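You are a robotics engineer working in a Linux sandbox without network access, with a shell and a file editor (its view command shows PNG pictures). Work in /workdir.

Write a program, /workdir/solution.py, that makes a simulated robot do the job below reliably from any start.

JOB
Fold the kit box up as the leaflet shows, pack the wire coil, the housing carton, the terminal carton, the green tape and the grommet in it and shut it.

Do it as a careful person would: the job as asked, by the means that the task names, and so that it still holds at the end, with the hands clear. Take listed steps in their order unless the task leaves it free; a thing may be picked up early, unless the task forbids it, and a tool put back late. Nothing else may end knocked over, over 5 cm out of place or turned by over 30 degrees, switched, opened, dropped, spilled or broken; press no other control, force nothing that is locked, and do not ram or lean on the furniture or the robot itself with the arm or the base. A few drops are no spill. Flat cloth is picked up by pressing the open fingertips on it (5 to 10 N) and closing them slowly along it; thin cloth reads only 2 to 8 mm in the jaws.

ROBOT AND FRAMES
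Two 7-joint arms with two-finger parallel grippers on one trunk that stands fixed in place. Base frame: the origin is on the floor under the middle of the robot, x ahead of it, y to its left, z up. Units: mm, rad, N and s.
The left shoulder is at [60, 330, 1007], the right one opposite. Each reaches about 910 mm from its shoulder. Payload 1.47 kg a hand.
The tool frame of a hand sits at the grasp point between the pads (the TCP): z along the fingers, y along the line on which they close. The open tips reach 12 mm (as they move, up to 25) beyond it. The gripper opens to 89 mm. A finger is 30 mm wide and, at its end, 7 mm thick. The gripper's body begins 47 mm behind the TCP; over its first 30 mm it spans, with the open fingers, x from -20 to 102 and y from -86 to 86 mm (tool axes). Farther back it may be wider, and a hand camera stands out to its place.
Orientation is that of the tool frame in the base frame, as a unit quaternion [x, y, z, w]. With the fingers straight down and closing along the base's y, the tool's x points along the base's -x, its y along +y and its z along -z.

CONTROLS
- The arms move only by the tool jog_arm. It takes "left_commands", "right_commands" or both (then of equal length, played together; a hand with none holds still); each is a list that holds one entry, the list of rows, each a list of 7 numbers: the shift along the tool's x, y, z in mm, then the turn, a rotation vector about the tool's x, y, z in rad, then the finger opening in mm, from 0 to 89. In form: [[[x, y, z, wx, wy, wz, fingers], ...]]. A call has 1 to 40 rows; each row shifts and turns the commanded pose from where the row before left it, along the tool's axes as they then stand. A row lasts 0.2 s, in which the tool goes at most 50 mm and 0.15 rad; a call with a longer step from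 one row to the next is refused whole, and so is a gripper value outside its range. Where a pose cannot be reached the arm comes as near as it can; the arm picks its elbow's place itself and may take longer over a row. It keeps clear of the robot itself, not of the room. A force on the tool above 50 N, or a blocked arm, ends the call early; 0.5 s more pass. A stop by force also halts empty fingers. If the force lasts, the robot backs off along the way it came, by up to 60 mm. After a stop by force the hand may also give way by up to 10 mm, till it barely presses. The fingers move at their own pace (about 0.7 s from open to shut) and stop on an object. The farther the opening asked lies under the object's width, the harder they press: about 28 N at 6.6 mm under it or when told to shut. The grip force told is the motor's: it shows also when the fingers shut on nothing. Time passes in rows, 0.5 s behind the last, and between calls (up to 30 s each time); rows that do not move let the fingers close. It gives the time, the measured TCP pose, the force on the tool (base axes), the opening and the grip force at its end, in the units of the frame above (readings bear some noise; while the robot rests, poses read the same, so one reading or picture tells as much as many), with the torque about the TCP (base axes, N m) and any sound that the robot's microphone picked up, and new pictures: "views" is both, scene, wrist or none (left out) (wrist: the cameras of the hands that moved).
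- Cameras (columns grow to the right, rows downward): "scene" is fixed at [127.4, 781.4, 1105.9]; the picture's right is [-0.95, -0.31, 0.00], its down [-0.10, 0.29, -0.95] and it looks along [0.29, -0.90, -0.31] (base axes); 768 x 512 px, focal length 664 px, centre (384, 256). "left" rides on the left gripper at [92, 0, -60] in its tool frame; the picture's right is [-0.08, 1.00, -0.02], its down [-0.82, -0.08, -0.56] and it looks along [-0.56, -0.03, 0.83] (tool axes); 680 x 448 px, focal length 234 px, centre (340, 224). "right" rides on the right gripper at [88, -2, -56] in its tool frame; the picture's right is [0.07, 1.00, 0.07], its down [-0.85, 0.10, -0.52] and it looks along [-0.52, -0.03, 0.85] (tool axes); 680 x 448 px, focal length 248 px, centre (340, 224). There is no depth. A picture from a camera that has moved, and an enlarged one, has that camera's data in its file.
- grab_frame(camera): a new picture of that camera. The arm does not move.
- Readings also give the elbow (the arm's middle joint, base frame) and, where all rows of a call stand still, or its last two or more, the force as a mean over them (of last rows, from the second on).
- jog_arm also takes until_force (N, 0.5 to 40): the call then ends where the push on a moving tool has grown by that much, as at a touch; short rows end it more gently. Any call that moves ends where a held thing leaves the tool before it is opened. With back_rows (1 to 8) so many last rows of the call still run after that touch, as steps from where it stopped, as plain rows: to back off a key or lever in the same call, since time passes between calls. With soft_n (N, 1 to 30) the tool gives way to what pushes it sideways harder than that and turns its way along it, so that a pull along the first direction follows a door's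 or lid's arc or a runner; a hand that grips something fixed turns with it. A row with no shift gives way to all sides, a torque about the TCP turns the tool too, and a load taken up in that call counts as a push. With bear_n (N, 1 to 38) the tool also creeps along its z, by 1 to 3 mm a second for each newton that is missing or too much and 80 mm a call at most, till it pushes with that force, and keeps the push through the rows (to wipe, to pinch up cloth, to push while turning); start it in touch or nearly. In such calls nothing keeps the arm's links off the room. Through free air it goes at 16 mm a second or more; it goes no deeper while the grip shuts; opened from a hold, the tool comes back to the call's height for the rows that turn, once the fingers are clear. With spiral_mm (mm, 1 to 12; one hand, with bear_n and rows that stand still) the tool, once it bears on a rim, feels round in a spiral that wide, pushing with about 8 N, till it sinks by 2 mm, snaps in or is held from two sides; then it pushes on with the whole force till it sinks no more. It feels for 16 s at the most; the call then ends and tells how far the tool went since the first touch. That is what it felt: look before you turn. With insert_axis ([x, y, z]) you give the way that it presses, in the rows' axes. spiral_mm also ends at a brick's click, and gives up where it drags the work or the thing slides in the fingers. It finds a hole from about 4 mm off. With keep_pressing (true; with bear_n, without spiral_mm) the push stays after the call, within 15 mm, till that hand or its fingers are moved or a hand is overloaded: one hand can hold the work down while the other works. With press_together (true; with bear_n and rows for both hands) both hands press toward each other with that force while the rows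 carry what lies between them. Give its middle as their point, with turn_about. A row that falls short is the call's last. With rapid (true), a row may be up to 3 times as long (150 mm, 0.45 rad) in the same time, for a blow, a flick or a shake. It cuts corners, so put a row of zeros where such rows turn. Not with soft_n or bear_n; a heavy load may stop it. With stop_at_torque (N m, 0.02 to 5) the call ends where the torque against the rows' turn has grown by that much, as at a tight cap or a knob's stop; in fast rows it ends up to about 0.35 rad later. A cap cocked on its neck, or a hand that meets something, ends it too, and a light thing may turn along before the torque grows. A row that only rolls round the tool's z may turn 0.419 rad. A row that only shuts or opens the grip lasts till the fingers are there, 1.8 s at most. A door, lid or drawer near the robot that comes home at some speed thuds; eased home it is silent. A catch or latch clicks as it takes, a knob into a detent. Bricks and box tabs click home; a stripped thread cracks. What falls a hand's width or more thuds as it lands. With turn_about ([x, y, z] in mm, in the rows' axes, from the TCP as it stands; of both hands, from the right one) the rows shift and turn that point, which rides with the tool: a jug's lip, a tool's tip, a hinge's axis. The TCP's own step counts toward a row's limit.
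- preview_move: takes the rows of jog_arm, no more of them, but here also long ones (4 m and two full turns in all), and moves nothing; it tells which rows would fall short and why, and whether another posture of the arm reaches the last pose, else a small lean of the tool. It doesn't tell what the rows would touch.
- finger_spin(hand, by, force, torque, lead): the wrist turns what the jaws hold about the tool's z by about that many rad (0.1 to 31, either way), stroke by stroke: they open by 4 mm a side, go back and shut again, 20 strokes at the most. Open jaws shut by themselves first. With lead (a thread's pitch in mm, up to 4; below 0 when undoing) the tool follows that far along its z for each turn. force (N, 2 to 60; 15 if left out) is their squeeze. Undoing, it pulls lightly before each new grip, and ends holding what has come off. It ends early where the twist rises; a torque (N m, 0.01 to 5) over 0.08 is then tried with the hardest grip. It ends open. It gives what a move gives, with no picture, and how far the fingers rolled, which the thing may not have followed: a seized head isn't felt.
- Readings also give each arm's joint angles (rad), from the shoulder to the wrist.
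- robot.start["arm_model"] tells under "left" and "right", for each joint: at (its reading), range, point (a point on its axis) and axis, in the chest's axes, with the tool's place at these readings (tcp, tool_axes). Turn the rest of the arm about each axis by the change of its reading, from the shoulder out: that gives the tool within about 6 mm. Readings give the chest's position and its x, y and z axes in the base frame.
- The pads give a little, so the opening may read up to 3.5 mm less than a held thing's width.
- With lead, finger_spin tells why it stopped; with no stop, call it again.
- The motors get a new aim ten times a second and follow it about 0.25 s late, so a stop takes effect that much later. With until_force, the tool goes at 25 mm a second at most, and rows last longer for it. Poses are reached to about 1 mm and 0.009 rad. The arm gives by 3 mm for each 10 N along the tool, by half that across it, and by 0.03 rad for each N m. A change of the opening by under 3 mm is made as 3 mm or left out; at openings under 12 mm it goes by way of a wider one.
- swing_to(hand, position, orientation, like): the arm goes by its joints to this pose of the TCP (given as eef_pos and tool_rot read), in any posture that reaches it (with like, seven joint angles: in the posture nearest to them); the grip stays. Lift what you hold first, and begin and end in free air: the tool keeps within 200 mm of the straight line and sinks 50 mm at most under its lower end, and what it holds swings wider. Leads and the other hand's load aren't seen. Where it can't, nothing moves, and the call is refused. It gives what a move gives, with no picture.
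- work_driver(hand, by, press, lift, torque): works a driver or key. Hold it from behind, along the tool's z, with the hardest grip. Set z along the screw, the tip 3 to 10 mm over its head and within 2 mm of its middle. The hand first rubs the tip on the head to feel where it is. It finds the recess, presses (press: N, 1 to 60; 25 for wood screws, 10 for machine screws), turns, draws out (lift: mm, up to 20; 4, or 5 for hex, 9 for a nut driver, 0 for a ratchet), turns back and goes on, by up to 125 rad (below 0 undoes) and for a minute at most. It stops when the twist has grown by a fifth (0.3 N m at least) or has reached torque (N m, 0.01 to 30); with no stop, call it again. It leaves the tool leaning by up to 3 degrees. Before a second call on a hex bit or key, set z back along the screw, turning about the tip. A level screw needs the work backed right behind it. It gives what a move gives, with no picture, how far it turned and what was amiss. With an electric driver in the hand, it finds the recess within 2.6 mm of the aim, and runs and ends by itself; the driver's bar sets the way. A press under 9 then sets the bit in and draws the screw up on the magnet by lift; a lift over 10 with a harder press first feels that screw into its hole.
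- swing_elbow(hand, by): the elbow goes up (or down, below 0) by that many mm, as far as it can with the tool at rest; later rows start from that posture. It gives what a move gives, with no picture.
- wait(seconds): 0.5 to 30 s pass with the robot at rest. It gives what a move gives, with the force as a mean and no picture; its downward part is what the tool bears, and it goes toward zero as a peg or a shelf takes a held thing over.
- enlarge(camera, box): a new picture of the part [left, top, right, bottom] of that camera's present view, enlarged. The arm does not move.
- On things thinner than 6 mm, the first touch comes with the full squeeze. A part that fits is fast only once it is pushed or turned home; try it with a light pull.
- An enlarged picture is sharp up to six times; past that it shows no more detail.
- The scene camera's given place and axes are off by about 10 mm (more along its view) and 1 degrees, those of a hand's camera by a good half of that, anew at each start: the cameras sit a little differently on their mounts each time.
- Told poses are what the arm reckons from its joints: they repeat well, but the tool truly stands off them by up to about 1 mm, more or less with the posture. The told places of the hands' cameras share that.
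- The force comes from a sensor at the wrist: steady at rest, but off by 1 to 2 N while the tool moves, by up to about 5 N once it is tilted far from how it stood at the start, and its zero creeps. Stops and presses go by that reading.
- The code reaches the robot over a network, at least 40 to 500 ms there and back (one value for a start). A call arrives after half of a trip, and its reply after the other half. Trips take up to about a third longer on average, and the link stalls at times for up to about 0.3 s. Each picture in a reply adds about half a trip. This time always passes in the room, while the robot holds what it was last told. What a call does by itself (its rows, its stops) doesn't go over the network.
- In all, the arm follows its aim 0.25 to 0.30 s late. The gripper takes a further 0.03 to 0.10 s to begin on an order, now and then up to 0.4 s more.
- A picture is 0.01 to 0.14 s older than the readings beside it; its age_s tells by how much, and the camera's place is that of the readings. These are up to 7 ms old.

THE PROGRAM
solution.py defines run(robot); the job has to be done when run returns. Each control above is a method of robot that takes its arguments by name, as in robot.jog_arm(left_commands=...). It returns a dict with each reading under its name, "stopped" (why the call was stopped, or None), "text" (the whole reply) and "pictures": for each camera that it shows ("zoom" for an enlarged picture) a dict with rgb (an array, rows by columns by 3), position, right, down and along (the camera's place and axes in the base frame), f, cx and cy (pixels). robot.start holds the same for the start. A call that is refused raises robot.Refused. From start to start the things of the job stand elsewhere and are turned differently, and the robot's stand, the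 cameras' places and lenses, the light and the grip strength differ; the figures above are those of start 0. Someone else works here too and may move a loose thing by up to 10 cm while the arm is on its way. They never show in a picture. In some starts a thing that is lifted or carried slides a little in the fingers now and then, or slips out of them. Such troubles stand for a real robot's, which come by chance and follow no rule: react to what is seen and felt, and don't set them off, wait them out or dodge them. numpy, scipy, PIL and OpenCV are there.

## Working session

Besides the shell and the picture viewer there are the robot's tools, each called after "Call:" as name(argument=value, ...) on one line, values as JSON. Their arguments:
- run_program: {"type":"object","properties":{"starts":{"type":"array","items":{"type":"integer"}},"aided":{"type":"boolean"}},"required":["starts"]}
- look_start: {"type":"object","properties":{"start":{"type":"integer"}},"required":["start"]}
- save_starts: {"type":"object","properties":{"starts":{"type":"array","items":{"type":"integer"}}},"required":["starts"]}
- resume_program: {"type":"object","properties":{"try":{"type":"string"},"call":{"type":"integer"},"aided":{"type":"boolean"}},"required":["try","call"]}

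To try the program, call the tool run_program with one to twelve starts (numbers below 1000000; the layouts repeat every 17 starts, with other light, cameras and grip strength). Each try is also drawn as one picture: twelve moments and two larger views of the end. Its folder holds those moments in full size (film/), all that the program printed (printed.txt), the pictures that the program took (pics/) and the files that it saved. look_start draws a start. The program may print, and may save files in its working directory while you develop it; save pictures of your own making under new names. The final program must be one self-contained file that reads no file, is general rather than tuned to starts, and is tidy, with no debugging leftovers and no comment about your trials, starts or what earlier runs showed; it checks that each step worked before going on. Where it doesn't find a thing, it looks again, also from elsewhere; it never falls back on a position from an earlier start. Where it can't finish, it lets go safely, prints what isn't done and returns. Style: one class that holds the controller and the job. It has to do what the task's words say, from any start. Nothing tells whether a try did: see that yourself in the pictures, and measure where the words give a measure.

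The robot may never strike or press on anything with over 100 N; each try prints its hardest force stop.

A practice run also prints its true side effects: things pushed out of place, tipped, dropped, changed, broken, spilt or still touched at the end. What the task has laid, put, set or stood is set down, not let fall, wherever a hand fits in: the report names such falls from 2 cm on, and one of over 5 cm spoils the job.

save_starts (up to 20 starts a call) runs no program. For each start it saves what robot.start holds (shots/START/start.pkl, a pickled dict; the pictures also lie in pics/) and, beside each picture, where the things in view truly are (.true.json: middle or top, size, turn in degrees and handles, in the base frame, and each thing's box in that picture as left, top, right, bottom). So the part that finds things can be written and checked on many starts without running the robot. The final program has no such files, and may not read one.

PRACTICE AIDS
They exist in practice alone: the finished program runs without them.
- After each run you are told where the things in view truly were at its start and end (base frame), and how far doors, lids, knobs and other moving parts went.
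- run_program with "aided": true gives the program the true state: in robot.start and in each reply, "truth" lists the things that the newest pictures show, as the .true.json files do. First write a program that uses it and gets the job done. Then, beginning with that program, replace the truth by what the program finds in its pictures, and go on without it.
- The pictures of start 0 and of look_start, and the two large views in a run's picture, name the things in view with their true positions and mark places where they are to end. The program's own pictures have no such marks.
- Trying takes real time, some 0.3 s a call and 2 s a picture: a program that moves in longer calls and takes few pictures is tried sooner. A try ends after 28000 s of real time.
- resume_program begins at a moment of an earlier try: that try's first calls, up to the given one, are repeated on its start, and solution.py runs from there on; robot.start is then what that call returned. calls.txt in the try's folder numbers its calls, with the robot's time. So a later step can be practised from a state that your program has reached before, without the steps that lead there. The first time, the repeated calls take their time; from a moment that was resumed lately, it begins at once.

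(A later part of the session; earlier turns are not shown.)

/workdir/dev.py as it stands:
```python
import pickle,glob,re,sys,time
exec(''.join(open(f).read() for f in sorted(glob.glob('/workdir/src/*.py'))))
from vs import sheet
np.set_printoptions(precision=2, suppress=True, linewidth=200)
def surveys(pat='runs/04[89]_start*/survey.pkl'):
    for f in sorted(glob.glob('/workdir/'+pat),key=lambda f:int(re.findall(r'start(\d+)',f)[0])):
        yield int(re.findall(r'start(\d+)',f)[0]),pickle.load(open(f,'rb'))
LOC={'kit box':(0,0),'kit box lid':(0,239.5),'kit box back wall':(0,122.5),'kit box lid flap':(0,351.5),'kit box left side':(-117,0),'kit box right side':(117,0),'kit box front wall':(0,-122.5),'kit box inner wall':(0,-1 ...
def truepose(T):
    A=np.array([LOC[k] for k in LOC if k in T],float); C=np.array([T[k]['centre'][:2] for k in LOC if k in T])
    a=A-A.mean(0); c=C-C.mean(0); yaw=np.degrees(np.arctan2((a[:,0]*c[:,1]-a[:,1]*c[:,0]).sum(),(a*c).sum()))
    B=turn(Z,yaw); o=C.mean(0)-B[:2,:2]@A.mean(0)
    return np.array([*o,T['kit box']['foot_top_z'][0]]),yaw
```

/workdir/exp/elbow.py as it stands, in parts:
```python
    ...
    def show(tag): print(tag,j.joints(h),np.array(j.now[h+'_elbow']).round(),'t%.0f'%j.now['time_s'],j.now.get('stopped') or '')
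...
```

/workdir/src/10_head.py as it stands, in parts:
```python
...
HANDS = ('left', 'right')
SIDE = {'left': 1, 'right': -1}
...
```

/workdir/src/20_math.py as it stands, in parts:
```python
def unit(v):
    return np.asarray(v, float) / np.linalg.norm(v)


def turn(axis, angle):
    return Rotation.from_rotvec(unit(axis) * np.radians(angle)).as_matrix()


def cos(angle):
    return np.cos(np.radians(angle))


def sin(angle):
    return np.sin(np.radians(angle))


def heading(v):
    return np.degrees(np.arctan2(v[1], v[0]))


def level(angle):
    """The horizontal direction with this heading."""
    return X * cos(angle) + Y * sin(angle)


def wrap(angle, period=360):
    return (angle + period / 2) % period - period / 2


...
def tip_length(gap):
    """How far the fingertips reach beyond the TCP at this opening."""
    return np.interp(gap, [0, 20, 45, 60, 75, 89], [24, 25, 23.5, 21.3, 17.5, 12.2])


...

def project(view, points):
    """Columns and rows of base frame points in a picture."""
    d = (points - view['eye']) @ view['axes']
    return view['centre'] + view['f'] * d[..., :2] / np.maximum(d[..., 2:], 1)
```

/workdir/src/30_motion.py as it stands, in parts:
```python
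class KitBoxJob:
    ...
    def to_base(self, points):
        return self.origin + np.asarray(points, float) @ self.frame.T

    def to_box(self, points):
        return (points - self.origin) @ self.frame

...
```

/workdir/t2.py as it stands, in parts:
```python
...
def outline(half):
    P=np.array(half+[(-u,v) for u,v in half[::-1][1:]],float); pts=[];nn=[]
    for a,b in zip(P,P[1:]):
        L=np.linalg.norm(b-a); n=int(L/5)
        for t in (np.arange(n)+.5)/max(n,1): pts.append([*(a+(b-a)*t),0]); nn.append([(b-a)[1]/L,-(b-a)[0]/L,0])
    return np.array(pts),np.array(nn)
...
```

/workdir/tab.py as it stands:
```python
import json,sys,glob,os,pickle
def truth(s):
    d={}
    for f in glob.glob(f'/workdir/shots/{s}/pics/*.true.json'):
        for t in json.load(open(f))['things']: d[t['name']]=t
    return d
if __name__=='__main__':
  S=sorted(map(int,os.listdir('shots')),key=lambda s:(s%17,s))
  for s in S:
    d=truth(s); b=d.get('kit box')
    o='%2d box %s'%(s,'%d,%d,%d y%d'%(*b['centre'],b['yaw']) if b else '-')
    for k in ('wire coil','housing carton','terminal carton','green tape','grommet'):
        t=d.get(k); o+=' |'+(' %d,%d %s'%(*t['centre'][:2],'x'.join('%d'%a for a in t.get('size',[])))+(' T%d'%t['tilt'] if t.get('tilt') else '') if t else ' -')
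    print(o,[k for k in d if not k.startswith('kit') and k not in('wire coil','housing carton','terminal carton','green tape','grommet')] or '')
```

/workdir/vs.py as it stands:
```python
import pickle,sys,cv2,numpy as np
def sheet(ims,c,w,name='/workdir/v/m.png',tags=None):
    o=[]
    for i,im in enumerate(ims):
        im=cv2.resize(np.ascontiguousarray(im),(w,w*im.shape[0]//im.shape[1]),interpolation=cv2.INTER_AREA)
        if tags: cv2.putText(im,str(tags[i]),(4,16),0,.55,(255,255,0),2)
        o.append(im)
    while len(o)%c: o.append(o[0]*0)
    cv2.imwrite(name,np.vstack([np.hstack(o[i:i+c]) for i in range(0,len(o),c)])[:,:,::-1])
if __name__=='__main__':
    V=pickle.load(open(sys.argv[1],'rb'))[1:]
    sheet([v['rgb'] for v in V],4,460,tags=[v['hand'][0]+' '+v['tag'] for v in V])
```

View /workdir/v/top.png

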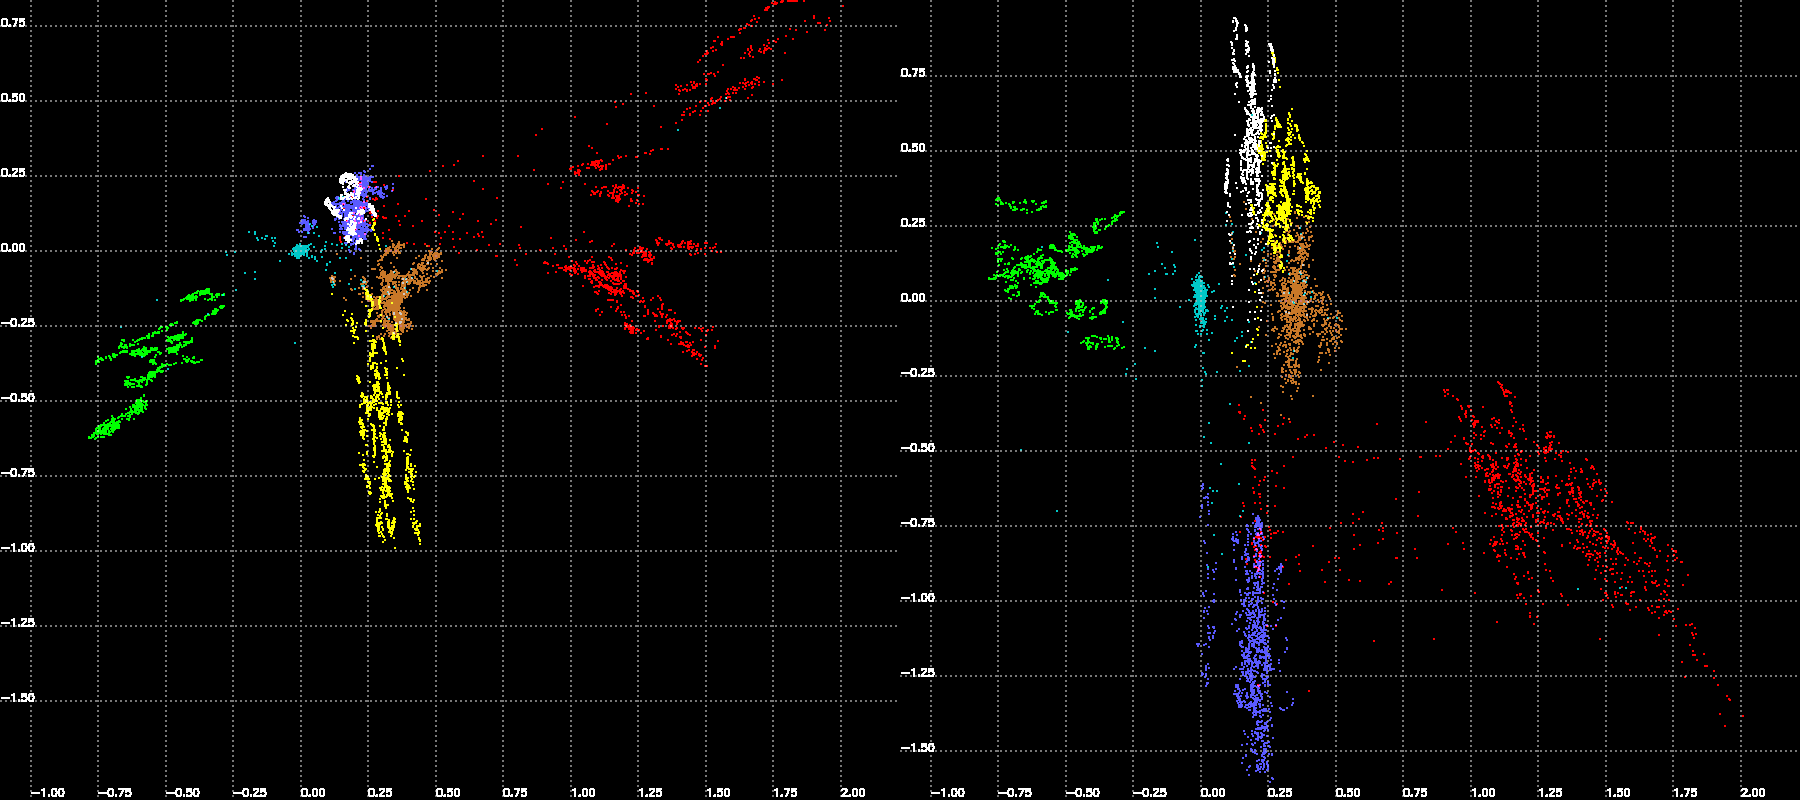

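View /workdir/v/wide.png

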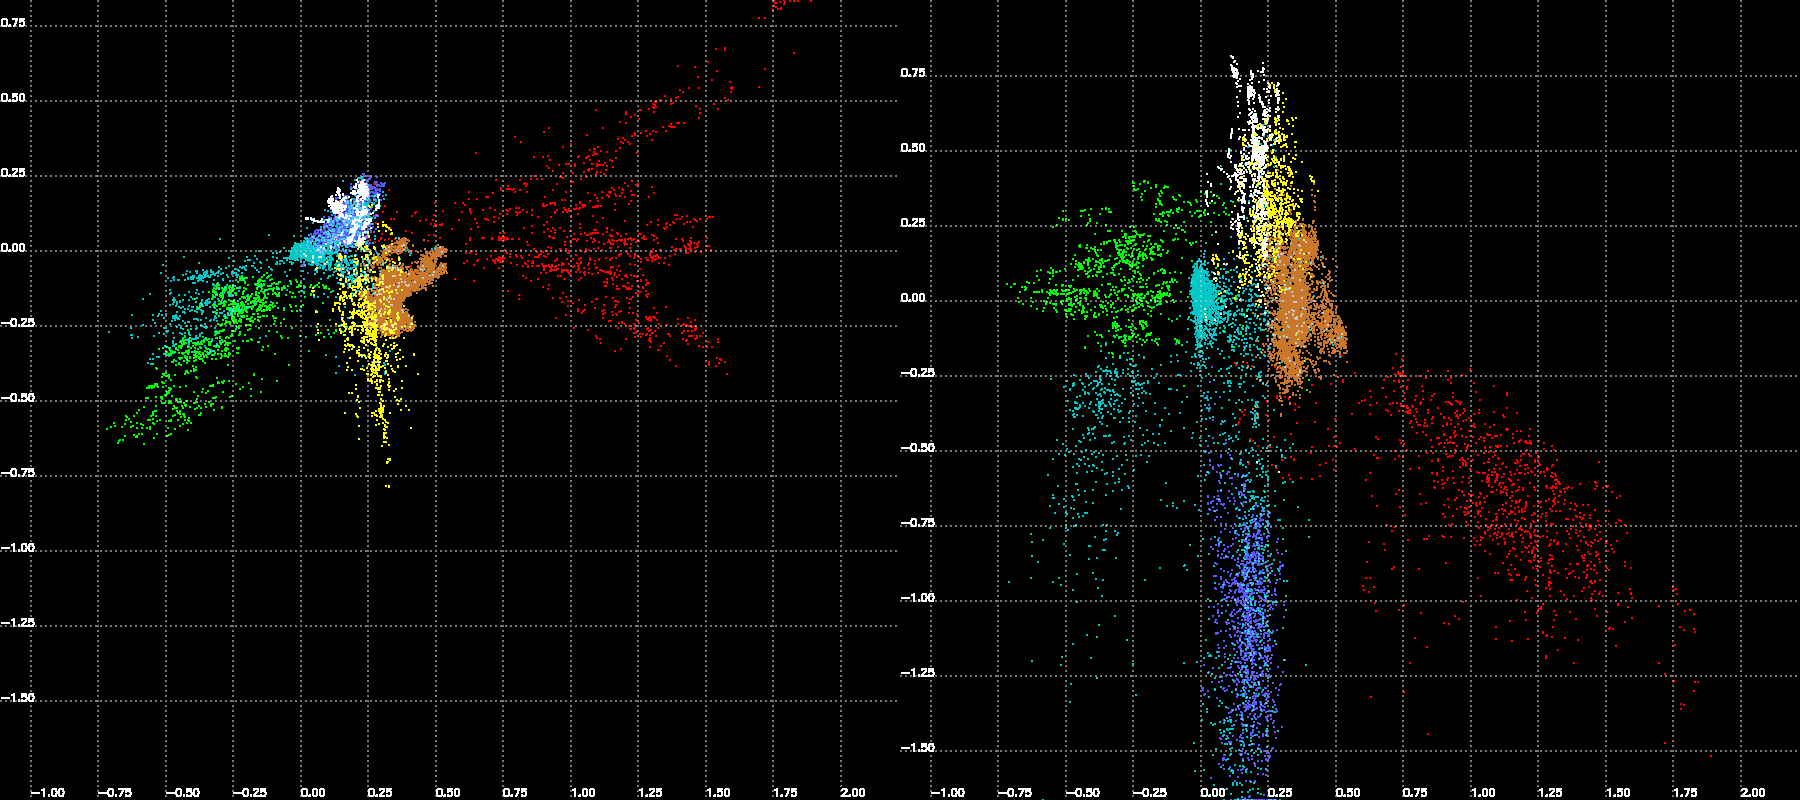

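```bash
cd /workdir && grep -h MOVED runs/04[89]*/printed.txt; cat > src/12_things.py <<'EOF'

# The blank: card thickness, creases and half of its outline, in the box frame.
CARD = 2.8
SIDE_CREASE, SIDE_EDGE, EAR_CREASE, WING_CREASE = 91.6, 142.7, 93.2, 86.8
FRONT_EDGE, FRONT_WALL, BACK_CREASE, FLAP_CREASE = -203, -93.5, 96.5, 330.3
RIM = 52.7
HALF_OUTLINE = [(0, -203), (33, -203), (35, -206.5), (65, -206.5), (67, -203), (85.7, -203), (89, -156),
                (89, -152.7), (130.6, -152.7), (140.8, -132.5), (140.8, -94), (142.7, -92), (142.7, 92),
                (140.8, 94), (140.8, 132.5), (130.6, 152.7), (92, 152.7), (113, 171), (130, 199.5),
                (130, 307), (88, 323.6), (82.2, 331), (70.5, 373.3), (0, 373.3)]

# The parts: colour, rough size, the height at which they are widest, and their place in the box
# as (u, v, heading of the hand's camera while they are set down).
Part = namedtuple('Part', 'colour size widest slot')
PARTS = {'wire coil': Part('red', (75, 75, 17), 9, (-39, 41, -45)),
         'housing carton': Part('white', (70, 48, 30), 30, (40, 45, -90)),
         'terminal carton': Part('yellow', (62, 42, 26), 26, (-45, -40, 0)),
         'green tape': Part('green', (54, 54, 19), 19, (45, -45, 0)),
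         'grommet': Part('black', (42, 42, 26), 6, (0, -20, 0))}

CELL = 5
GRID = np.stack(np.meshgrid(np.arange(0, 1100, CELL), np.arange(-950, 950, CELL), 0., indexing='ij'), -1)[:, :, 0]
EOF
python3 - <<'EOF'
s=open('/workdir/src/20_math.py').read()
s=s[:s.index('\n\ndef project')]
open('/workdir/src/20_math.py','w').write(s)
EOF
cat > src/22_pictures.py <<'EOF'


def blank_outline():
    """Points along the edge of the flat blank, and their outward directions."""
    corners = np.array([(u, v, 0) for u, v in HALF_OUTLINE] + [(-u, v, 0) for u, v in HALF_OUTLINE[-2::-1]])
    points, normals = [], []
    for a, b in zip(corners, corners[1:]):
        n = int(np.linalg.norm(b - a) / 5)
        points += [a + (b - a) * (i + .5) / n for i in range(n)]
        normals += [unit(np.cross(b - a, Z))] * n
    return np.array(points), np.array(normals)


OUTLINE, OUTWARD = blank_outline()


def project(view, points):
    """Columns and rows of base frame points in a picture."""
    d = (points - view['eye']) @ view['axes']
    return view['centre'] + view['f'] * d[..., :2] / np.maximum(d[..., 2:], 1)


def unproject(view, pixels, z):
    """The points at this height that the pixels show."""
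    rays = np.c_[(pixels - view['centre']) / view['f'], np.ones(len(pixels))] @ view['axes'].T
    return view['eye'] + rays * (z - view['eye'][2]) / np.minimum(rays[:, 2:], -1e-3)


def corrected(view, error):
    """The view with its camera shifted, turned and zoomed by these multiples of the usual errors."""
    return dict(view, eye=view['eye'] + view['axes'] @ error[:3] * 5, f=view['f'] * (1 + error[6] * .012),
                axes=view['axes'] @ Rotation.from_rotvec(error[3:6] * .01).as_matrix())


def sample(image, pixels):
    """The values of an image at these pixels; NaN outside it."""
    flat = np.float32(pixels).reshape(-1, pixels.shape[-2], 2)
    values = cv2.remap(np.float32(image), flat, None, cv2.INTER_LINEAR, borderValue=(np.nan,) * 4)
    return values.reshape(pixels.shape[:-1] + image.shape[2:])


def look_up(chart, points):
    """The values of a map of the room at base frame points."""
    cells = (points[..., :2] - GRID[0, 0, :2]) / CELL
    return ndimage.map_coordinates(chart, np.moveaxis(cells, -1, 0), order=1, mode='nearest')


def morph(mask, operation, size):
    kernel = cv2.getStructuringElement(cv2.MORPH_ELLIPSE, (int(size) | 1,) * 2)
    return cv2.morphologyEx(np.uint8(mask), operation, kernel) > 0


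def depth_in(mask):
    """How far each cell of the map lies inside the mask; below zero outside it."""
    return (ndimage.distance_transform_edt(mask) - ndimage.distance_transform_edt(~mask)) * CELL


def unhidden(view):
    """The picture with NaN where the hands may be."""
    mask = np.zeros(view['rgb'].shape[:2], np.uint8)
    for hand, (tcp, R, gap) in view['hands'].items():
        tip, blocks = tip_length(gap), []
        for side in (1, -1):
            blocks += [[(-20, 20), (side * (gap / 2 - 6), side * (gap / 2 + 19)), (tip - 50, tip + 7)],
                       [(-20, 20), (side * (gap / 2 - 10), side * 90), (-50, tip - 38)]]
        if hand != view['hand']:
            blocks += [[(-60, 115), (-55, 55), (-125, -45)], [(-70, 70), (-70, 70), (-300, -120)]]
        for block in blocks:
            corners = tcp + np.array(list(itertools.product(*block))) @ R.T
            corners = corners[(corners - view['eye']) @ view['axes'][:, 2] > 10]
            if len(corners) > 2:
                cv2.fillConvexPoly(mask, cv2.convexHull(np.int32(project(view, corners))), 1)
    return np.where(mask[..., None], np.float32('nan'), cv2.GaussianBlur(np.float32(view['rgb']), (0, 0), .7))


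def search_blank(views, z, flat):
    """The rough place and turn at which the flat part of the outline best matches brown-to-green edges."""
    slopes = np.zeros(GRID.shape[:2] + (2,), np.float32)
    for view in views:
        red, green, _ = np.moveaxis(sample(view['clear'], project(view, GRID + Z * z)), -1, 0)
        slope = np.nan_to_num(np.dstack(np.gradient(ndimage.gaussian_filter(np.log((green + 20) / (red + 20)), 1.2))))
        slopes += slope / (np.linalg.norm(slope, axis=-1, keepdims=True) + .05)
    half = 80
    slopes, best = np.pad(slopes, ((half, half), (half, half), (0, 0))), (0, None, None)
    for yaw in range(-90, 270, 2):
        R, stencil = turn(Z, yaw)[:2], np.zeros((2 * half + 1, 2 * half + 1, 2), np.float32)
        stencil[tuple(np.int32(np.rint(R @ OUTLINE[flat].T / CELL)) + half)] = OUTWARD[flat] @ R.T
        _, score, _, (column, row) = cv2.minMaxLoc(cv2.matchTemplate(slopes, stencil, cv2.TM_CCORR))
        if score >= best[0]:
            best = score, GRID[row, column] + Z * z, yaw
    return best[1:]


def card_edges(view, points, normals, reach):
    """Where card gives way to table near each point: pixels, their normals, and which were found."""
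    pixels = project(view, points)
    across = (project(view, points + np.cross(Z, normals)) - pixels)[:, ::-1] * [-1, 1]
    across /= np.linalg.norm(across, axis=1, keepdims=True) + 1e-9
    steps = np.arange(-reach - 4, reach + 4.1, .5)
    red, green, _ = np.moveaxis(sample(view['clear'], pixels[:, None] + across[:, None] * steps[:, None]), -1, 0)
    redness = np.nan_to_num((red - green) / (np.mean(red + green, axis=1, keepdims=True) + 10))
    drop = -ndimage.gaussian_filter1d(redness, 2, axis=1, order=1)
    each, peak = np.arange(len(points)), 8 + drop[:, 8:-8].argmax(1)
    before, top, after = (drop[each, peak + k] for k in (-1, 0, 1))
    shift = (before - after) / (2 * (before - 2 * top + after) - 1e-9)
    contrast = green[each, peak + 6] / (green[each, peak - 6] + 1)
    found = (top > .008) & (abs(shift) < 1) & (contrast > .6) & (contrast < 1.55)
    return pixels + across * (steps[peak] + shift.clip(-1, 1) / 2)[:, None], across, found


def tints(view, table_points):
    """Redness, blueness and lightness of each pixel, as log ratios to the table top round it."""
    red, green, blue = np.moveaxis(np.log(view['clear'] + 8), -1, 0)
    tint = np.dstack([red - green, blue - green, green])
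    tint -= np.nanmedian(sample(tint, project(view, table_points)), 0)
    bare = (abs(tint) < [.1, .1, .5]).all(-1, keepdims=True)
    sums = cv2.blur(cv2.blur(np.dstack([np.nan_to_num(tint) * bare, bare]), (61, 61)), (61, 61))
    return tint - sums[..., :3] / (sums[..., 3:] + .02)


def colours(tint, card):
    """A mask for each colour of the job; card is the tint of the blank."""
    red, blue, light = np.moveaxis(tint, -1, 0)
    return {'table': (np.hypot(red, blue) < .07) & (abs(light + .15) < .4),
            'card': (abs(red - card[0]) < card[0] / 2) & (abs(blue - card[1]) < .12) & (abs(light + .3) < .7),
            'red': red > .72,
            'white': (light > .22) & (red - blue < .6 * (card[0] - card[1])) & (red > -.05),
            'yellow': (blue < card[1] - .16) & (red > .08) & (red < .65),
            'green': (red < -.14) & (blue < .03),
            'black': (light < -.55) & (abs(red - .2) < .3) & (blue > -.08)}


def sightings(view, name, z):
    """The blobs of a view that look like this part: (doubt, middle, size, heading of its long side)."""
    part, masks = PARTS[name], view['colours']
    scale = view['f'] / (view['eye'][2] - z)
    carton = part.colour in ('white', 'yellow')
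    mask = masks['white'] | masks['yellow'] if carton else masks[part.colour]
    mask = morph(morph(mask, cv2.MORPH_CLOSE, (20 if part.colour == 'red' else 5) * scale + 1), cv2.MORPH_OPEN, 3)
    for contour in cv2.findContours(np.uint8(mask), cv2.RETR_LIST, cv2.CHAIN_APPROX_NONE)[0]:
        hull = cv2.convexHull(contour)
        rim = np.float32(unproject(view, hull[:, 0], z + part.widest)[:, :2])
        middle, size, angle = cv2.minAreaRect(rim)
        if size[0] < size[1]:
            size, angle = size[::-1], angle + 90
        middle = np.array([*middle, z])
        slant = np.linalg.norm((middle - view['eye'])[:2]) / (view['eye'][2] - z)
        if not (.7 * part.size[1] < size[0] < 1.2 * part.size[0] + 30 * slant and size[1] > .7 * part.size[2]):
            continue
        inside = cv2.fillConvexPoly(np.zeros(mask.shape, np.uint8), hull, 1) > 0
        ring = morph(inside, cv2.MORPH_DILATE, 8 + 16 * scale) & ~morph(inside, cv2.MORPH_DILATE, 4 + 6 * scale)
        alone = (masks['table'] | masks['card'])[ring].mean()
        cut_off = np.isnan(np.pad(view['clear'][1:-1, 1:-1, 0], 1, constant_values=np.nan)[ring]).any()
        if cut_off or alone < .5 or mask[inside].mean() < .35:
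            continue
        if carton and (masks['yellow'][inside].mean() > .02) != (part.colour == 'yellow'):
            continue
        odd = abs(np.log(np.divide(size, part.size[:2]))).sum()
        yield Sighting(slant + 2 * (1 - alone) + 2 * odd, middle, size, angle)
EOF
python3 - <<'EOF'
p='/workdir/src/12_things.py'; s=open(p).read()
s=s.replace("\nCELL = 5","\n# A part as a picture shows it: how doubtful that is, its foot's middle, its outline's size and heading.\nSighting = namedtuple('Sighting', 'doubt middle size angle')\n\nCELL = 5"); open(p,'w').write(s)
p='/workdir/src/22_pictures.py'; s=open(p).read()
s=s.replace("look like this part: (doubt, middle, size, heading of its long side).","look like this part lying on a table of this height."); open(p,'w').write(s)
EOF
cat > src/40_sight.py <<'EOF'

    # ------------------------------------------------------------------ sight

    def set_pose(self, origin, to_lid):
        """Sets the box frame, with u pointing away from the robot."""
        across = np.cross(to_lid, Z)
        self.origin = np.array(origin, float)
        self.frame = np.column_stack([across * np.copysign(1, across[0]), to_lid, Z])
        self.rear, self.front = HANDS if to_lid[1] > 0 else HANDS[::-1]

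    def fit_blank(self, views, reaches, calibrate=False):
        """Fits the box frame, and if asked the cameras' errors, to the flat part of the outline.

        Returns how many outline points the worst view matches, and the errors.
        """
        origin, frame = self.origin, self.frame

        def model(x, view):
            view = corrected(view, x[3:].reshape(2, 7)[HANDS.index(view['hand'])]) if calibrate else view
            R = turn(Z, x[2]) @ frame
            points, normals = origin + [*x[:2], 0] + OUTLINE[self.flat] @ R.T, OUTWARD[self.flat] @ R.T
            points[:, 2] += CARD * (np.sum((view['eye'] - points) * normals, 1) < 0)
            return view, points, normals

        def misses(x):
            return [np.sum((pixels - project(*model(x, view)[:2])) * across, 1)[found]
                    for view, (pixels, across, found) in zip(views, edges)]

        x = np.zeros(17 if calibrate else 3)
        weights = np.r_[[.02] * 3, [.7] * 14][:len(x)]
        for reach in reaches:
            edges = [card_edges(*model(x, view), reach) for view in views]
            x = optimize.least_squares(lambda x: np.r_[np.concatenate(misses(x)) / .3, x * weights], x,
                                       loss='cauchy' if reach < 4 else 'soft_l1', max_nfev=20).x
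        self.set_pose(origin + [*x[:2], 0], turn(Z, x[2]) @ frame[:, 1])
        return min(np.sum(abs(miss) < 1.2) for miss in misses(x)), x[3:].reshape(-1, 7)

    def classify(self, view):
        """Adds the colour masks to a view."""
        points = self.to_base(OUTLINE + OUTWARD * 12) if self.bare is None else self.bare
        tint = tints(view, points)
        if self.card_tint is None:
            self.card_tint = np.nanmedian(sample(tint, project(view, self.to_base(OUTLINE - OUTWARD * 12))), 0)
        return dict(view, colours=colours(tint, self.card_tint))

    def chart(self, views):
        """Maps how far each place lies inside the table's edge, and how far from anything tall."""
        cells = GRID + Z * self.origin[2]
        table, floor = (np.any([morph(sample(view['colours'][colour], project(view, cells)) > .5, cv2.MORPH_OPEN, 3)
                                for view in views], 0) for colour in ('table', 'green'))
        known = flat_distance(self.to_box(cells)) < 10
        for seen in self.parts.values():
            known |= np.linalg.norm(cells - seen.middle, axis=-1) < seen.size[0] / 2 + 30
        pieces, _ = ndimage.label(morph(table, cv2.MORPH_OPEN, 7) | known)
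        table &= np.isin(pieces, pieces[known])
        columns = np.flatnonzero(table.sum(0) > 20)
        x, y = GRID[table.argmax(0)[columns], columns, :2].T
        lines = [np.polyfit(y[[i, k]], x[[i, k]], 1) for i, k in itertools.combinations(range(0, len(x), 6), 2)]
        edge = max(lines, key=lambda line: np.sum(abs(np.polyval(line, y) - x) < 6) - np.sum(np.polyval(line, y) - x > 15))
        before = GRID[..., 0] < np.polyval(edge, GRID[..., 1])
        hull = cv2.convexHull(np.int32(np.argwhere(table & ~before)[:, ::-1]))
        top = cv2.fillConvexPoly(np.zeros(table.shape, np.uint8), hull, 1) > 0
        tall = morph(~(table | known | before | floor & ~top), cv2.MORPH_OPEN, 7)
        self.inland, self.room = depth_in(top), depth_in(~tall)
        self.bare = cells[table & (self.inland > 15)][::7]

    def note_parts(self, views, names=PARTS):
        """Keeps the best sighting of each part; returns the names of those that were not seen."""
        missing = []
        for name in names:
            found = [seen for view in views for seen in sightings(view, name, self.origin[2])]
            if found:
                self.parts[name] = min(found, key=lambda seen: seen.doubt)
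            else:
                missing.append(name)
        return missing
EOF
cat >> src/20_math.py <<'EOF'


def slab_distance(points, half_width, first, last):
    """The level distance of box frame points from a rectangle that lies along v; below zero inside."""
    d = np.stack([abs(points[..., 0]) - half_width, abs(points[..., 1] - (first + last) / 2) - (last - first) / 2])
    return np.hypot(*np.maximum(d, 0)) + np.minimum(d.max(0), 0)


def flat_distance(points):
    """The level distance of box frame points from the flat blank."""
    return np.min([slab_distance(points, *slab) for slab in ((143, -153, 153), (88, -207, 373), (130, 175, 315))], 0)
EOF
cat >> dev.py <<'EOF'
def job():
    j=KitBoxJob.__new__(KitBoxJob); j.flat=np.ones(len(OUTLINE),bool); j.bare=j.card_tint=None; j.parts={}; j.packed=[]
    j.shoulder=lambda h:np.array([60,330.*SIDE[h],1007]); return j
EOF
cat > t7.py <<'EOF'
from dev import *
ims=[]; J={}
for s,V in surveys():
    t0=time.time(); T=V[-1]['truth']; o,yaw=truepose(T)
    for v in V: v['clear']=unhidden(v)
    j=job(); far=[v for v in V if v['tag']=='far']; cal=[v for v in V if v['tag'] in('cal1','cal2')]
    p,a=search_blank(far,740,j.flat); j.set_pose([*p[:2],o[2]],level(a+90)); t1=time.time()
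    n,err=j.fit_blank(far+cal,(14,7,3,3),True)
    print(s,(p-o)[:2].round(),round(a-yaw),n,(j.origin-o)[:2].round(1),'%.2f'%wrap(heading(j.frame[:,1])-90-yaw),end=' |')
    C=lambda v:corrected(v,err[HANDS.index(v['hand'])])
    W=[j.classify(C(v)) for v in cal+far+V[:2]]
    miss=j.note_parts(W); j.chart(W); J[s]=dict(j.__dict__,shoulder=None,T=T)
    for k in PARTS:
        c=np.array(T[k]['centre']); v=j.classify(C([v for v in V if v['tag']=='top '+k][0])); f=sorted(sightings(v,k,o[2]),key=lambda x:x.doubt)
        print(' %s'%('--' if k in miss else '%.0f'%np.linalg.norm((j.parts[k].middle-c)[:2])),'none' if not f else '%.1f(%+.0f%+.0f%s)'%(np.linalg.norm((f[0].middle-c)[:2]),*(np.array(f[0].size)-T[k].get('size',[75,75])[:2]),' a%.0f'%wrap(f[0].angle-T[k]['yaw'],180) if 'carton' in k else ''),end=';')
    print(' %.1f %.1fs'%(t1-t0,time.time()-t1))
    im=np.nanmedian([sample(v['clear']/np.nanmedian(sample(v['clear'],project(v,j.bare)),0)*[110,140,120],project(v,GRID+Z*o[2])) for v in W],0); im=np.nan_to_num(im).clip(0,255)
    im[j.room<0]=im[j.room<0]*.6+[100,0,0]; im[abs(j.inland)<6]=[0,0,255]; ims.append(im[::-1,::-1].astype('u1'))
sheet(ims,4,470,tags=list(J)); pickle.dump(J,open('v/jobs.pkl','wb'))
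EOF
python3 t7.py 2>&1 | grep -v -i warn
```

```text
  im=np.nanmedian([sample(v['clear']/np.nanmedian(sample(v['clear'],project(v,j.bare)),0)*[110,140,120],project(v,GRID+Z*o[2])) for v in W],0); im=np.nan_to_num(im).clip(0,255)
0 [3. 3.] 0 169 [-0.3 -1.2] -0.07 | 1 0.2(+12+8); 2 1.5(+0+0 a0); -- 0.1(+2+2 a-1); 2 1.2(+1+1); 0 0.2(-1-2); 1.3 0.9s
5 [ 3. -9.] 1 103 [-0.2 -1.1] -0.10 | 0 3.5(+2-0); 3 1.1(+1+0 a-0); 3 2.9(+2+2 a0); 7 2.9(+2+1); 2 1.5(-2-2); 1.3 1.1s
18 [-1.  8.] 0 154 [-0.6  0.5] -0.04 | 2 1.7(+8+4); 0 1.5(+5+3 a0); 4 1.6(+1+3 a0); 2 1.4(+4+2); 0 1.7(-2-2); 1.3 0.9s
19 [-3.  2.] -1 175 [-0.2  0. ] -0.16 | 1 0.6(+7+3); 1 0.9(+0+0 a0); 6 0.8(+1+1 a0); 1 1.0(+1+0); 2 0.9(-1-2); 1.3 0.9s
20 [ 3. -4.] 0 171 [ 0.1 -1. ] -0.08 | 1 0.4(+2-1); 3 2.1(+1+1 a-0); 1 0.1(+1+0 a0); 1 0.3(+1+1); 3 1.0(-1-2); 1.3 1.0s
21 [-1. 10.] -1 130 [0.7 0.6] 0.08 | 1 1.8(+4-0); 1 1.1(+1+0 a-0); 1 1.0(-0+1 a0); 4 2.1(+1+0); 2 1.3(-1-1); 1.3 1.0s
23 [5. 1.] 0 138 [-0.7 -0.1] -0.16 | 1 0.0(+2+0); 2 1.1(+0+1 a0); 4 2.2(+2+5 a-1); 3 2.9(+6+2); 3 1.2(-1-1); 1.3 1.0s
24 [-10.   6.] 1 168 [-0.2 -0.5] 0.14 | 1 0.6(+12+9); 2 0.4(-1-1 a0); 3 1.5(+5+2 a-0); 5 0.6(+1-0); 2 0.8(-1-1); 1.3 0.9s
25 [-1.  0.] 0 72 [-0.6  0. ] 0.79 | 2 4.4(+4+1); -- 5.2(-1-0 a1); 21 3.4(+2+2 a1); 17 4.2(-0-0); 2 3.8(-3-3); 1.3 0.9s
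27 [ 5. -3.] 0 195 [ 0.6 -0.4] 0.08 | 2 1.4(+4+2); 2 1.7(+0+1 a0); 4 0.9(+2+2 a-0); 1 0.7(-0-0); 1 1.4(-1-1); 1.3 0.9s
28 [ 3. -7.] 0 217 [-0.3  0.2] -0.15 | 2 0.6(+11+8); 2 0.8(-1-0 a0); 4 1.0(+2+1 a-0); 3 1.0(+3+2); 1 0.6(-1-1); 1.3 0.9s
30 [6. 4.] 0 174 [0.7 0.2] -0.14 | 1 1.1(+4+1); 4 1.3(+1+1 a-0); 5 0.4(+2+2 a0); 3 1.0(+2+1); 1 0.4(-1-2); 1.3 0.9s
32 [-1.  1.] 0 168 [-0.9 -0.6] -0.05 | 1 1.4(+1-2); 1 2.0(+0+1 a0); 9 0.6(+1+1 a-1); 4 1.2(+0-1); 1 1.6(-1-2); 1.3 0.9s
33 [9. 0.] 1 186 [ 0.1 -0.3] 0.05 | 1 0.7(+5+2); 1 1.1(-0+0 a-0); 7 0.9(+2+3 a-0); 1 0.6(+1-0); 2 1.5(-3-3); 1.4 0.9s
```

View /workdir/v/m.png

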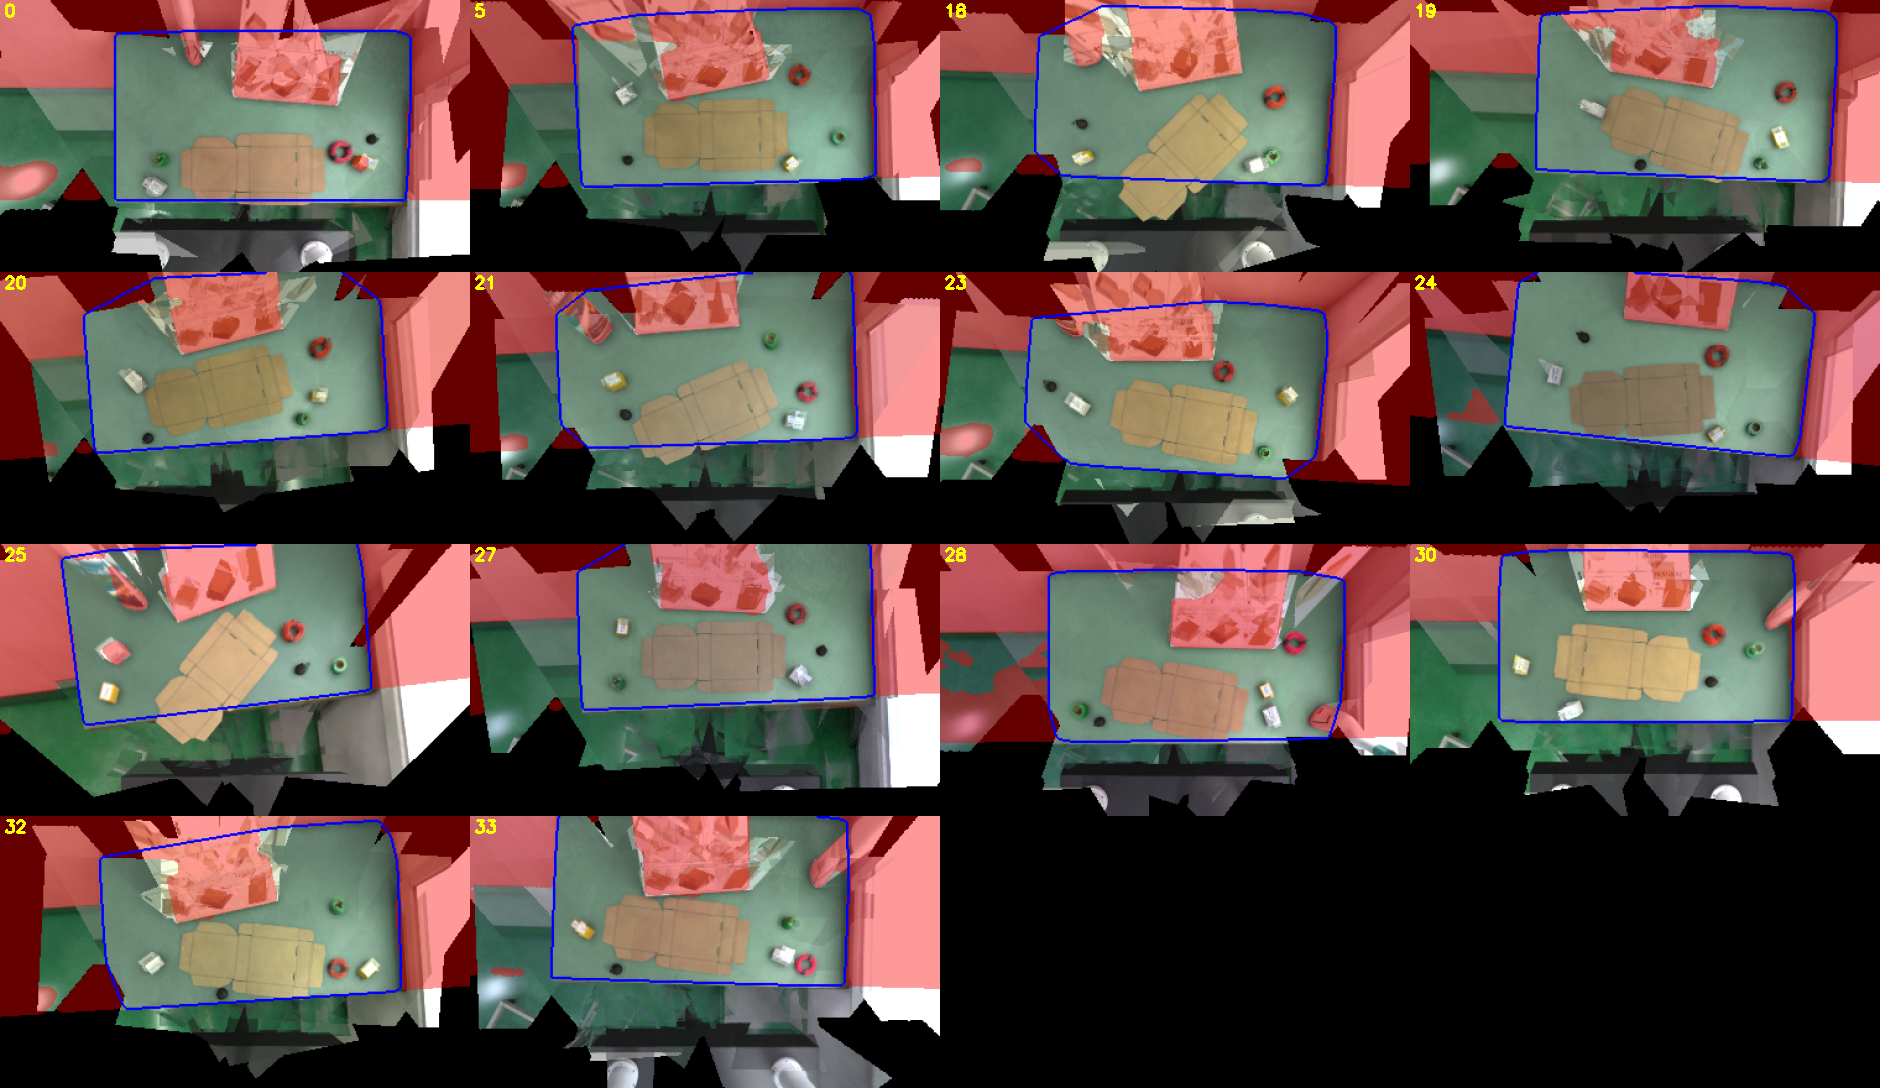

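```bash
cd /workdir
python3 - <<'EOF'
from tab import truth
import numpy as np
o=[]
for s in list(range(34))+[40,57,74]:
    T=truth(s)
    if 'wire coil' in T:
        t=T['wire coil']; c=np.array(t['corners']); o.append((s,int(np.ptp(c[:,0])),int(np.ptp(c[:,1])),int(t['top_z']-T['kit box']['foot_top_z'][0]),*[int(T[k]['size'][0]) if k in T else 0 for k in('housing carton','terminal carton','green tape','grommet')]))
print(o)
EOF
cat > t8.py <<'EOF'
import numpy as np
from scipy import optimize
def rect(c,a,L,W):
    e=np.array([np.cos(a),np.sin(a)]); f=np.array([-e[1],e[0]]); return (np.array([c+e*L/2*i+f*W/2*k for i,k in((1,1),(1,-1),(-1,-1),(-1,1))]),0)
A=np.radians(np.arange(0,360,3)); D=np.c_[np.cos(A),np.sin(A)]
def gap(p,q): return ((D@q[0].T).min(1)-(D@p[0].T).max(1)).max()-p[1]-q[1]
def clear(x):
    x=x.reshape(5,3); it=[]; out=[]
    for i,(u,v,a) in enumerate(x):
        c=np.array([u,v]); a=np.radians(a); f=np.array([-np.sin(a),np.cos(a)]); w=[86,52,45,58,45][i]
        s=rect(c,a,[0,75,66][i],w) if i in(1,2) else (c[None],w/2)
        fs=[rect(c+k*f*(w/2+2.5+6.5),a,31,13) for k in ((1,) if i==0 else (1,-1))]
        out+=[85-s[0][:,0].max()-s[1],85+s[0][:,0].min()-s[1],91-s[0][:,1].max()-s[1],84+s[0][:,1].min()-s[1]]
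        for g in fs: out+=[89-abs(g[0][:,0]).max(),91-g[0][:,1].max(),89+g[0][:,1].min()]
        for o in it: out+=[gap(o,s)]+[gap(o,g)+2 for g in fs]
        it.append(s)
    return np.array(out)
rng=np.random.default_rng(1); R=[]
for k in range(260):
    x=np.r_[np.c_[rng.uniform(-50,50,(5,2)),rng.uniform(-180,180,5)].ravel(),-20]
    if k%2: x[5]=rng.choice([0,90]); x[8]=rng.choice([0,90])
    r=optimize.minimize(lambda x:-x[-1]*10,x,constraints=dict(type='ineq',fun=lambda x:clear(x[:-1])-x[-1]),method='SLSQP',options=dict(maxiter=70))
    R.append((clear(r.x[:-1]).min(),r.x[:-1]))
R.sort(key=lambda r:-r[0])
for c,x in R[:14]: print('%.1f'%c,x.reshape(5,3).round().astype(int).tolist())
EOF
time python3 t8.py
```

```text
[(0, 70, 73, 16, 68, 66, 52, 40), (1, 59, 62, 16, 66, 58, 54, 42), (2, 62, 66, 15, 66, 64, 50, 43), (3, 69, 70, 17, 75, 58, 53, 43), (4, 74, 73, 17, 67, 65, 55, 43), (5, 72, 73, 18, 75, 62, 57, 40), (6, 70, 71, 18, 69, 59, 52, 43), (7, 75, 73, 17, 67, 64, 56, 39), (8, 76, 75, 18, 73, 62, 55, 45), (9, 72, 74, 17, 73, 60, 58, 39), (10, 76, 76, 16, 72, 61, 55, 41), (11, 73, 76, 16, 75, 57, 58, 39), (12, 79, 76, 18, 65, 58, 54, 40), (13, 73, 75, 18, 71, 57, 50, 45), (14, 81, 80, 17, 73, 60, 54, 39), (15, 71, 73, 18, 65, 65, 55, 44), (16, 77, 77, 16, 72, 61, 50, 45), (17, 70, 73, 16, 68, 66, 52, 40), (18, 59, 62, 16, 66, 58, 54, 42), (19, 62, 66, 15, 66, 64, 50, 43), (20, 69, 70, 17, 75, 58, 53, 43), (21, 74, 73, 17, 67, 65, 55, 43), (22, 72, 73, 18, 75, 62, 57, 40), (23, 70, 71, 18, 69, 59, 52, 43), (24, 75, 73, 17, 67, 64, 56, 39), (25, 76, 75, 18, 73, 62, 55, 45), (26, 72, 74, 17, 73, 60, 58, 39), (27, 76, 76, 16, 72, 61, 55, 41), (28, 73, 76, 16, 75, 57, 58, 39), (29, 79, 76, 18, 65, 58, 54, 40), (30, 73, 75, 18, 71, 57, 50, 45), (31, 81, 79, 17, 73,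 60, 54, 39), (32, 71, 73, 18, 65, 65, 55, 44), (33, 77, 77, 16, 72, 61, 50, 45), (40, 70, 71, 18, 69, 59, 52, 43), (57, 70, 71, 18, 69, 59, 52, 43), (74, 70, 71, 18, 69, 59, 52, 43)]
3.1 [[-34, -38, -93], [41, 16, 6], [48, -48, -90], [-48, 43, 145], [18, 65, -79]]
3.0 [[39, 45, -145], [-45, 46, 0], [-45, -41, 111], [7, -25, 40], [59, -41, -15]]
2.8 [[-39, 43, -56], [-9, -37, -69], [45, 48, 126], [48, -23, -145], [-60, -47, 5]]
2.5 [[-39, -30, 144], [44, -30, 183], [-47, 53, -96], [53, 43, -4], [-1, 42, -23]]
2.5 [[40, 41, 165], [44, -43, 87], [-43, 48, -24], [-29, -53, -63], [-48, -2, 89]]
2.5 [[-30, 46, 161], [-42, -38, 72], [48, 49, -3], [22, -46, 129], [46, 2, 72]]
2.5 [[40, 30, 41], [-45, 51, 90], [49, -49, 90], [-53, -37, -154], [1, -44, 9]]
2.4 [[-40, 31, 32], [42, -14, -72], [-48, -47, -93], [40, 57, -112], [0, -48, 4]]
2.3 [[40, 45, 128], [-45, 50, 90], [-12, -24, 96], [44, -40, -39], [-60, -29, 19]]
2.3 [[33, -39, 123], [-9, 51, 90], [-44, -24, -18], [52, 42, 29], [-60, 48, -166]]
2.3 [[40, 46, 136], [44, -37, 93], [-42, 55, 91], [-13, -42, 181], [-60, -17, -6]]
2.3 [[40, 46, -157], [40, -42, -15], [-30, -15, 165], [-43, 47, -132], [-49, -59, 269]]
2.2 [[-38, -39, -95], [-37, 46, -35], [40, -46, -9], [41, 8, 94], [34, 66, 79]]
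2.1 [[-37, -39, -17], [45, -45, 0], [9, 55, 87], [-50, 43, -33], [49, 5, 90]]
real	2m58.708s
user	5m55.265s
sys	0m0.048s
```

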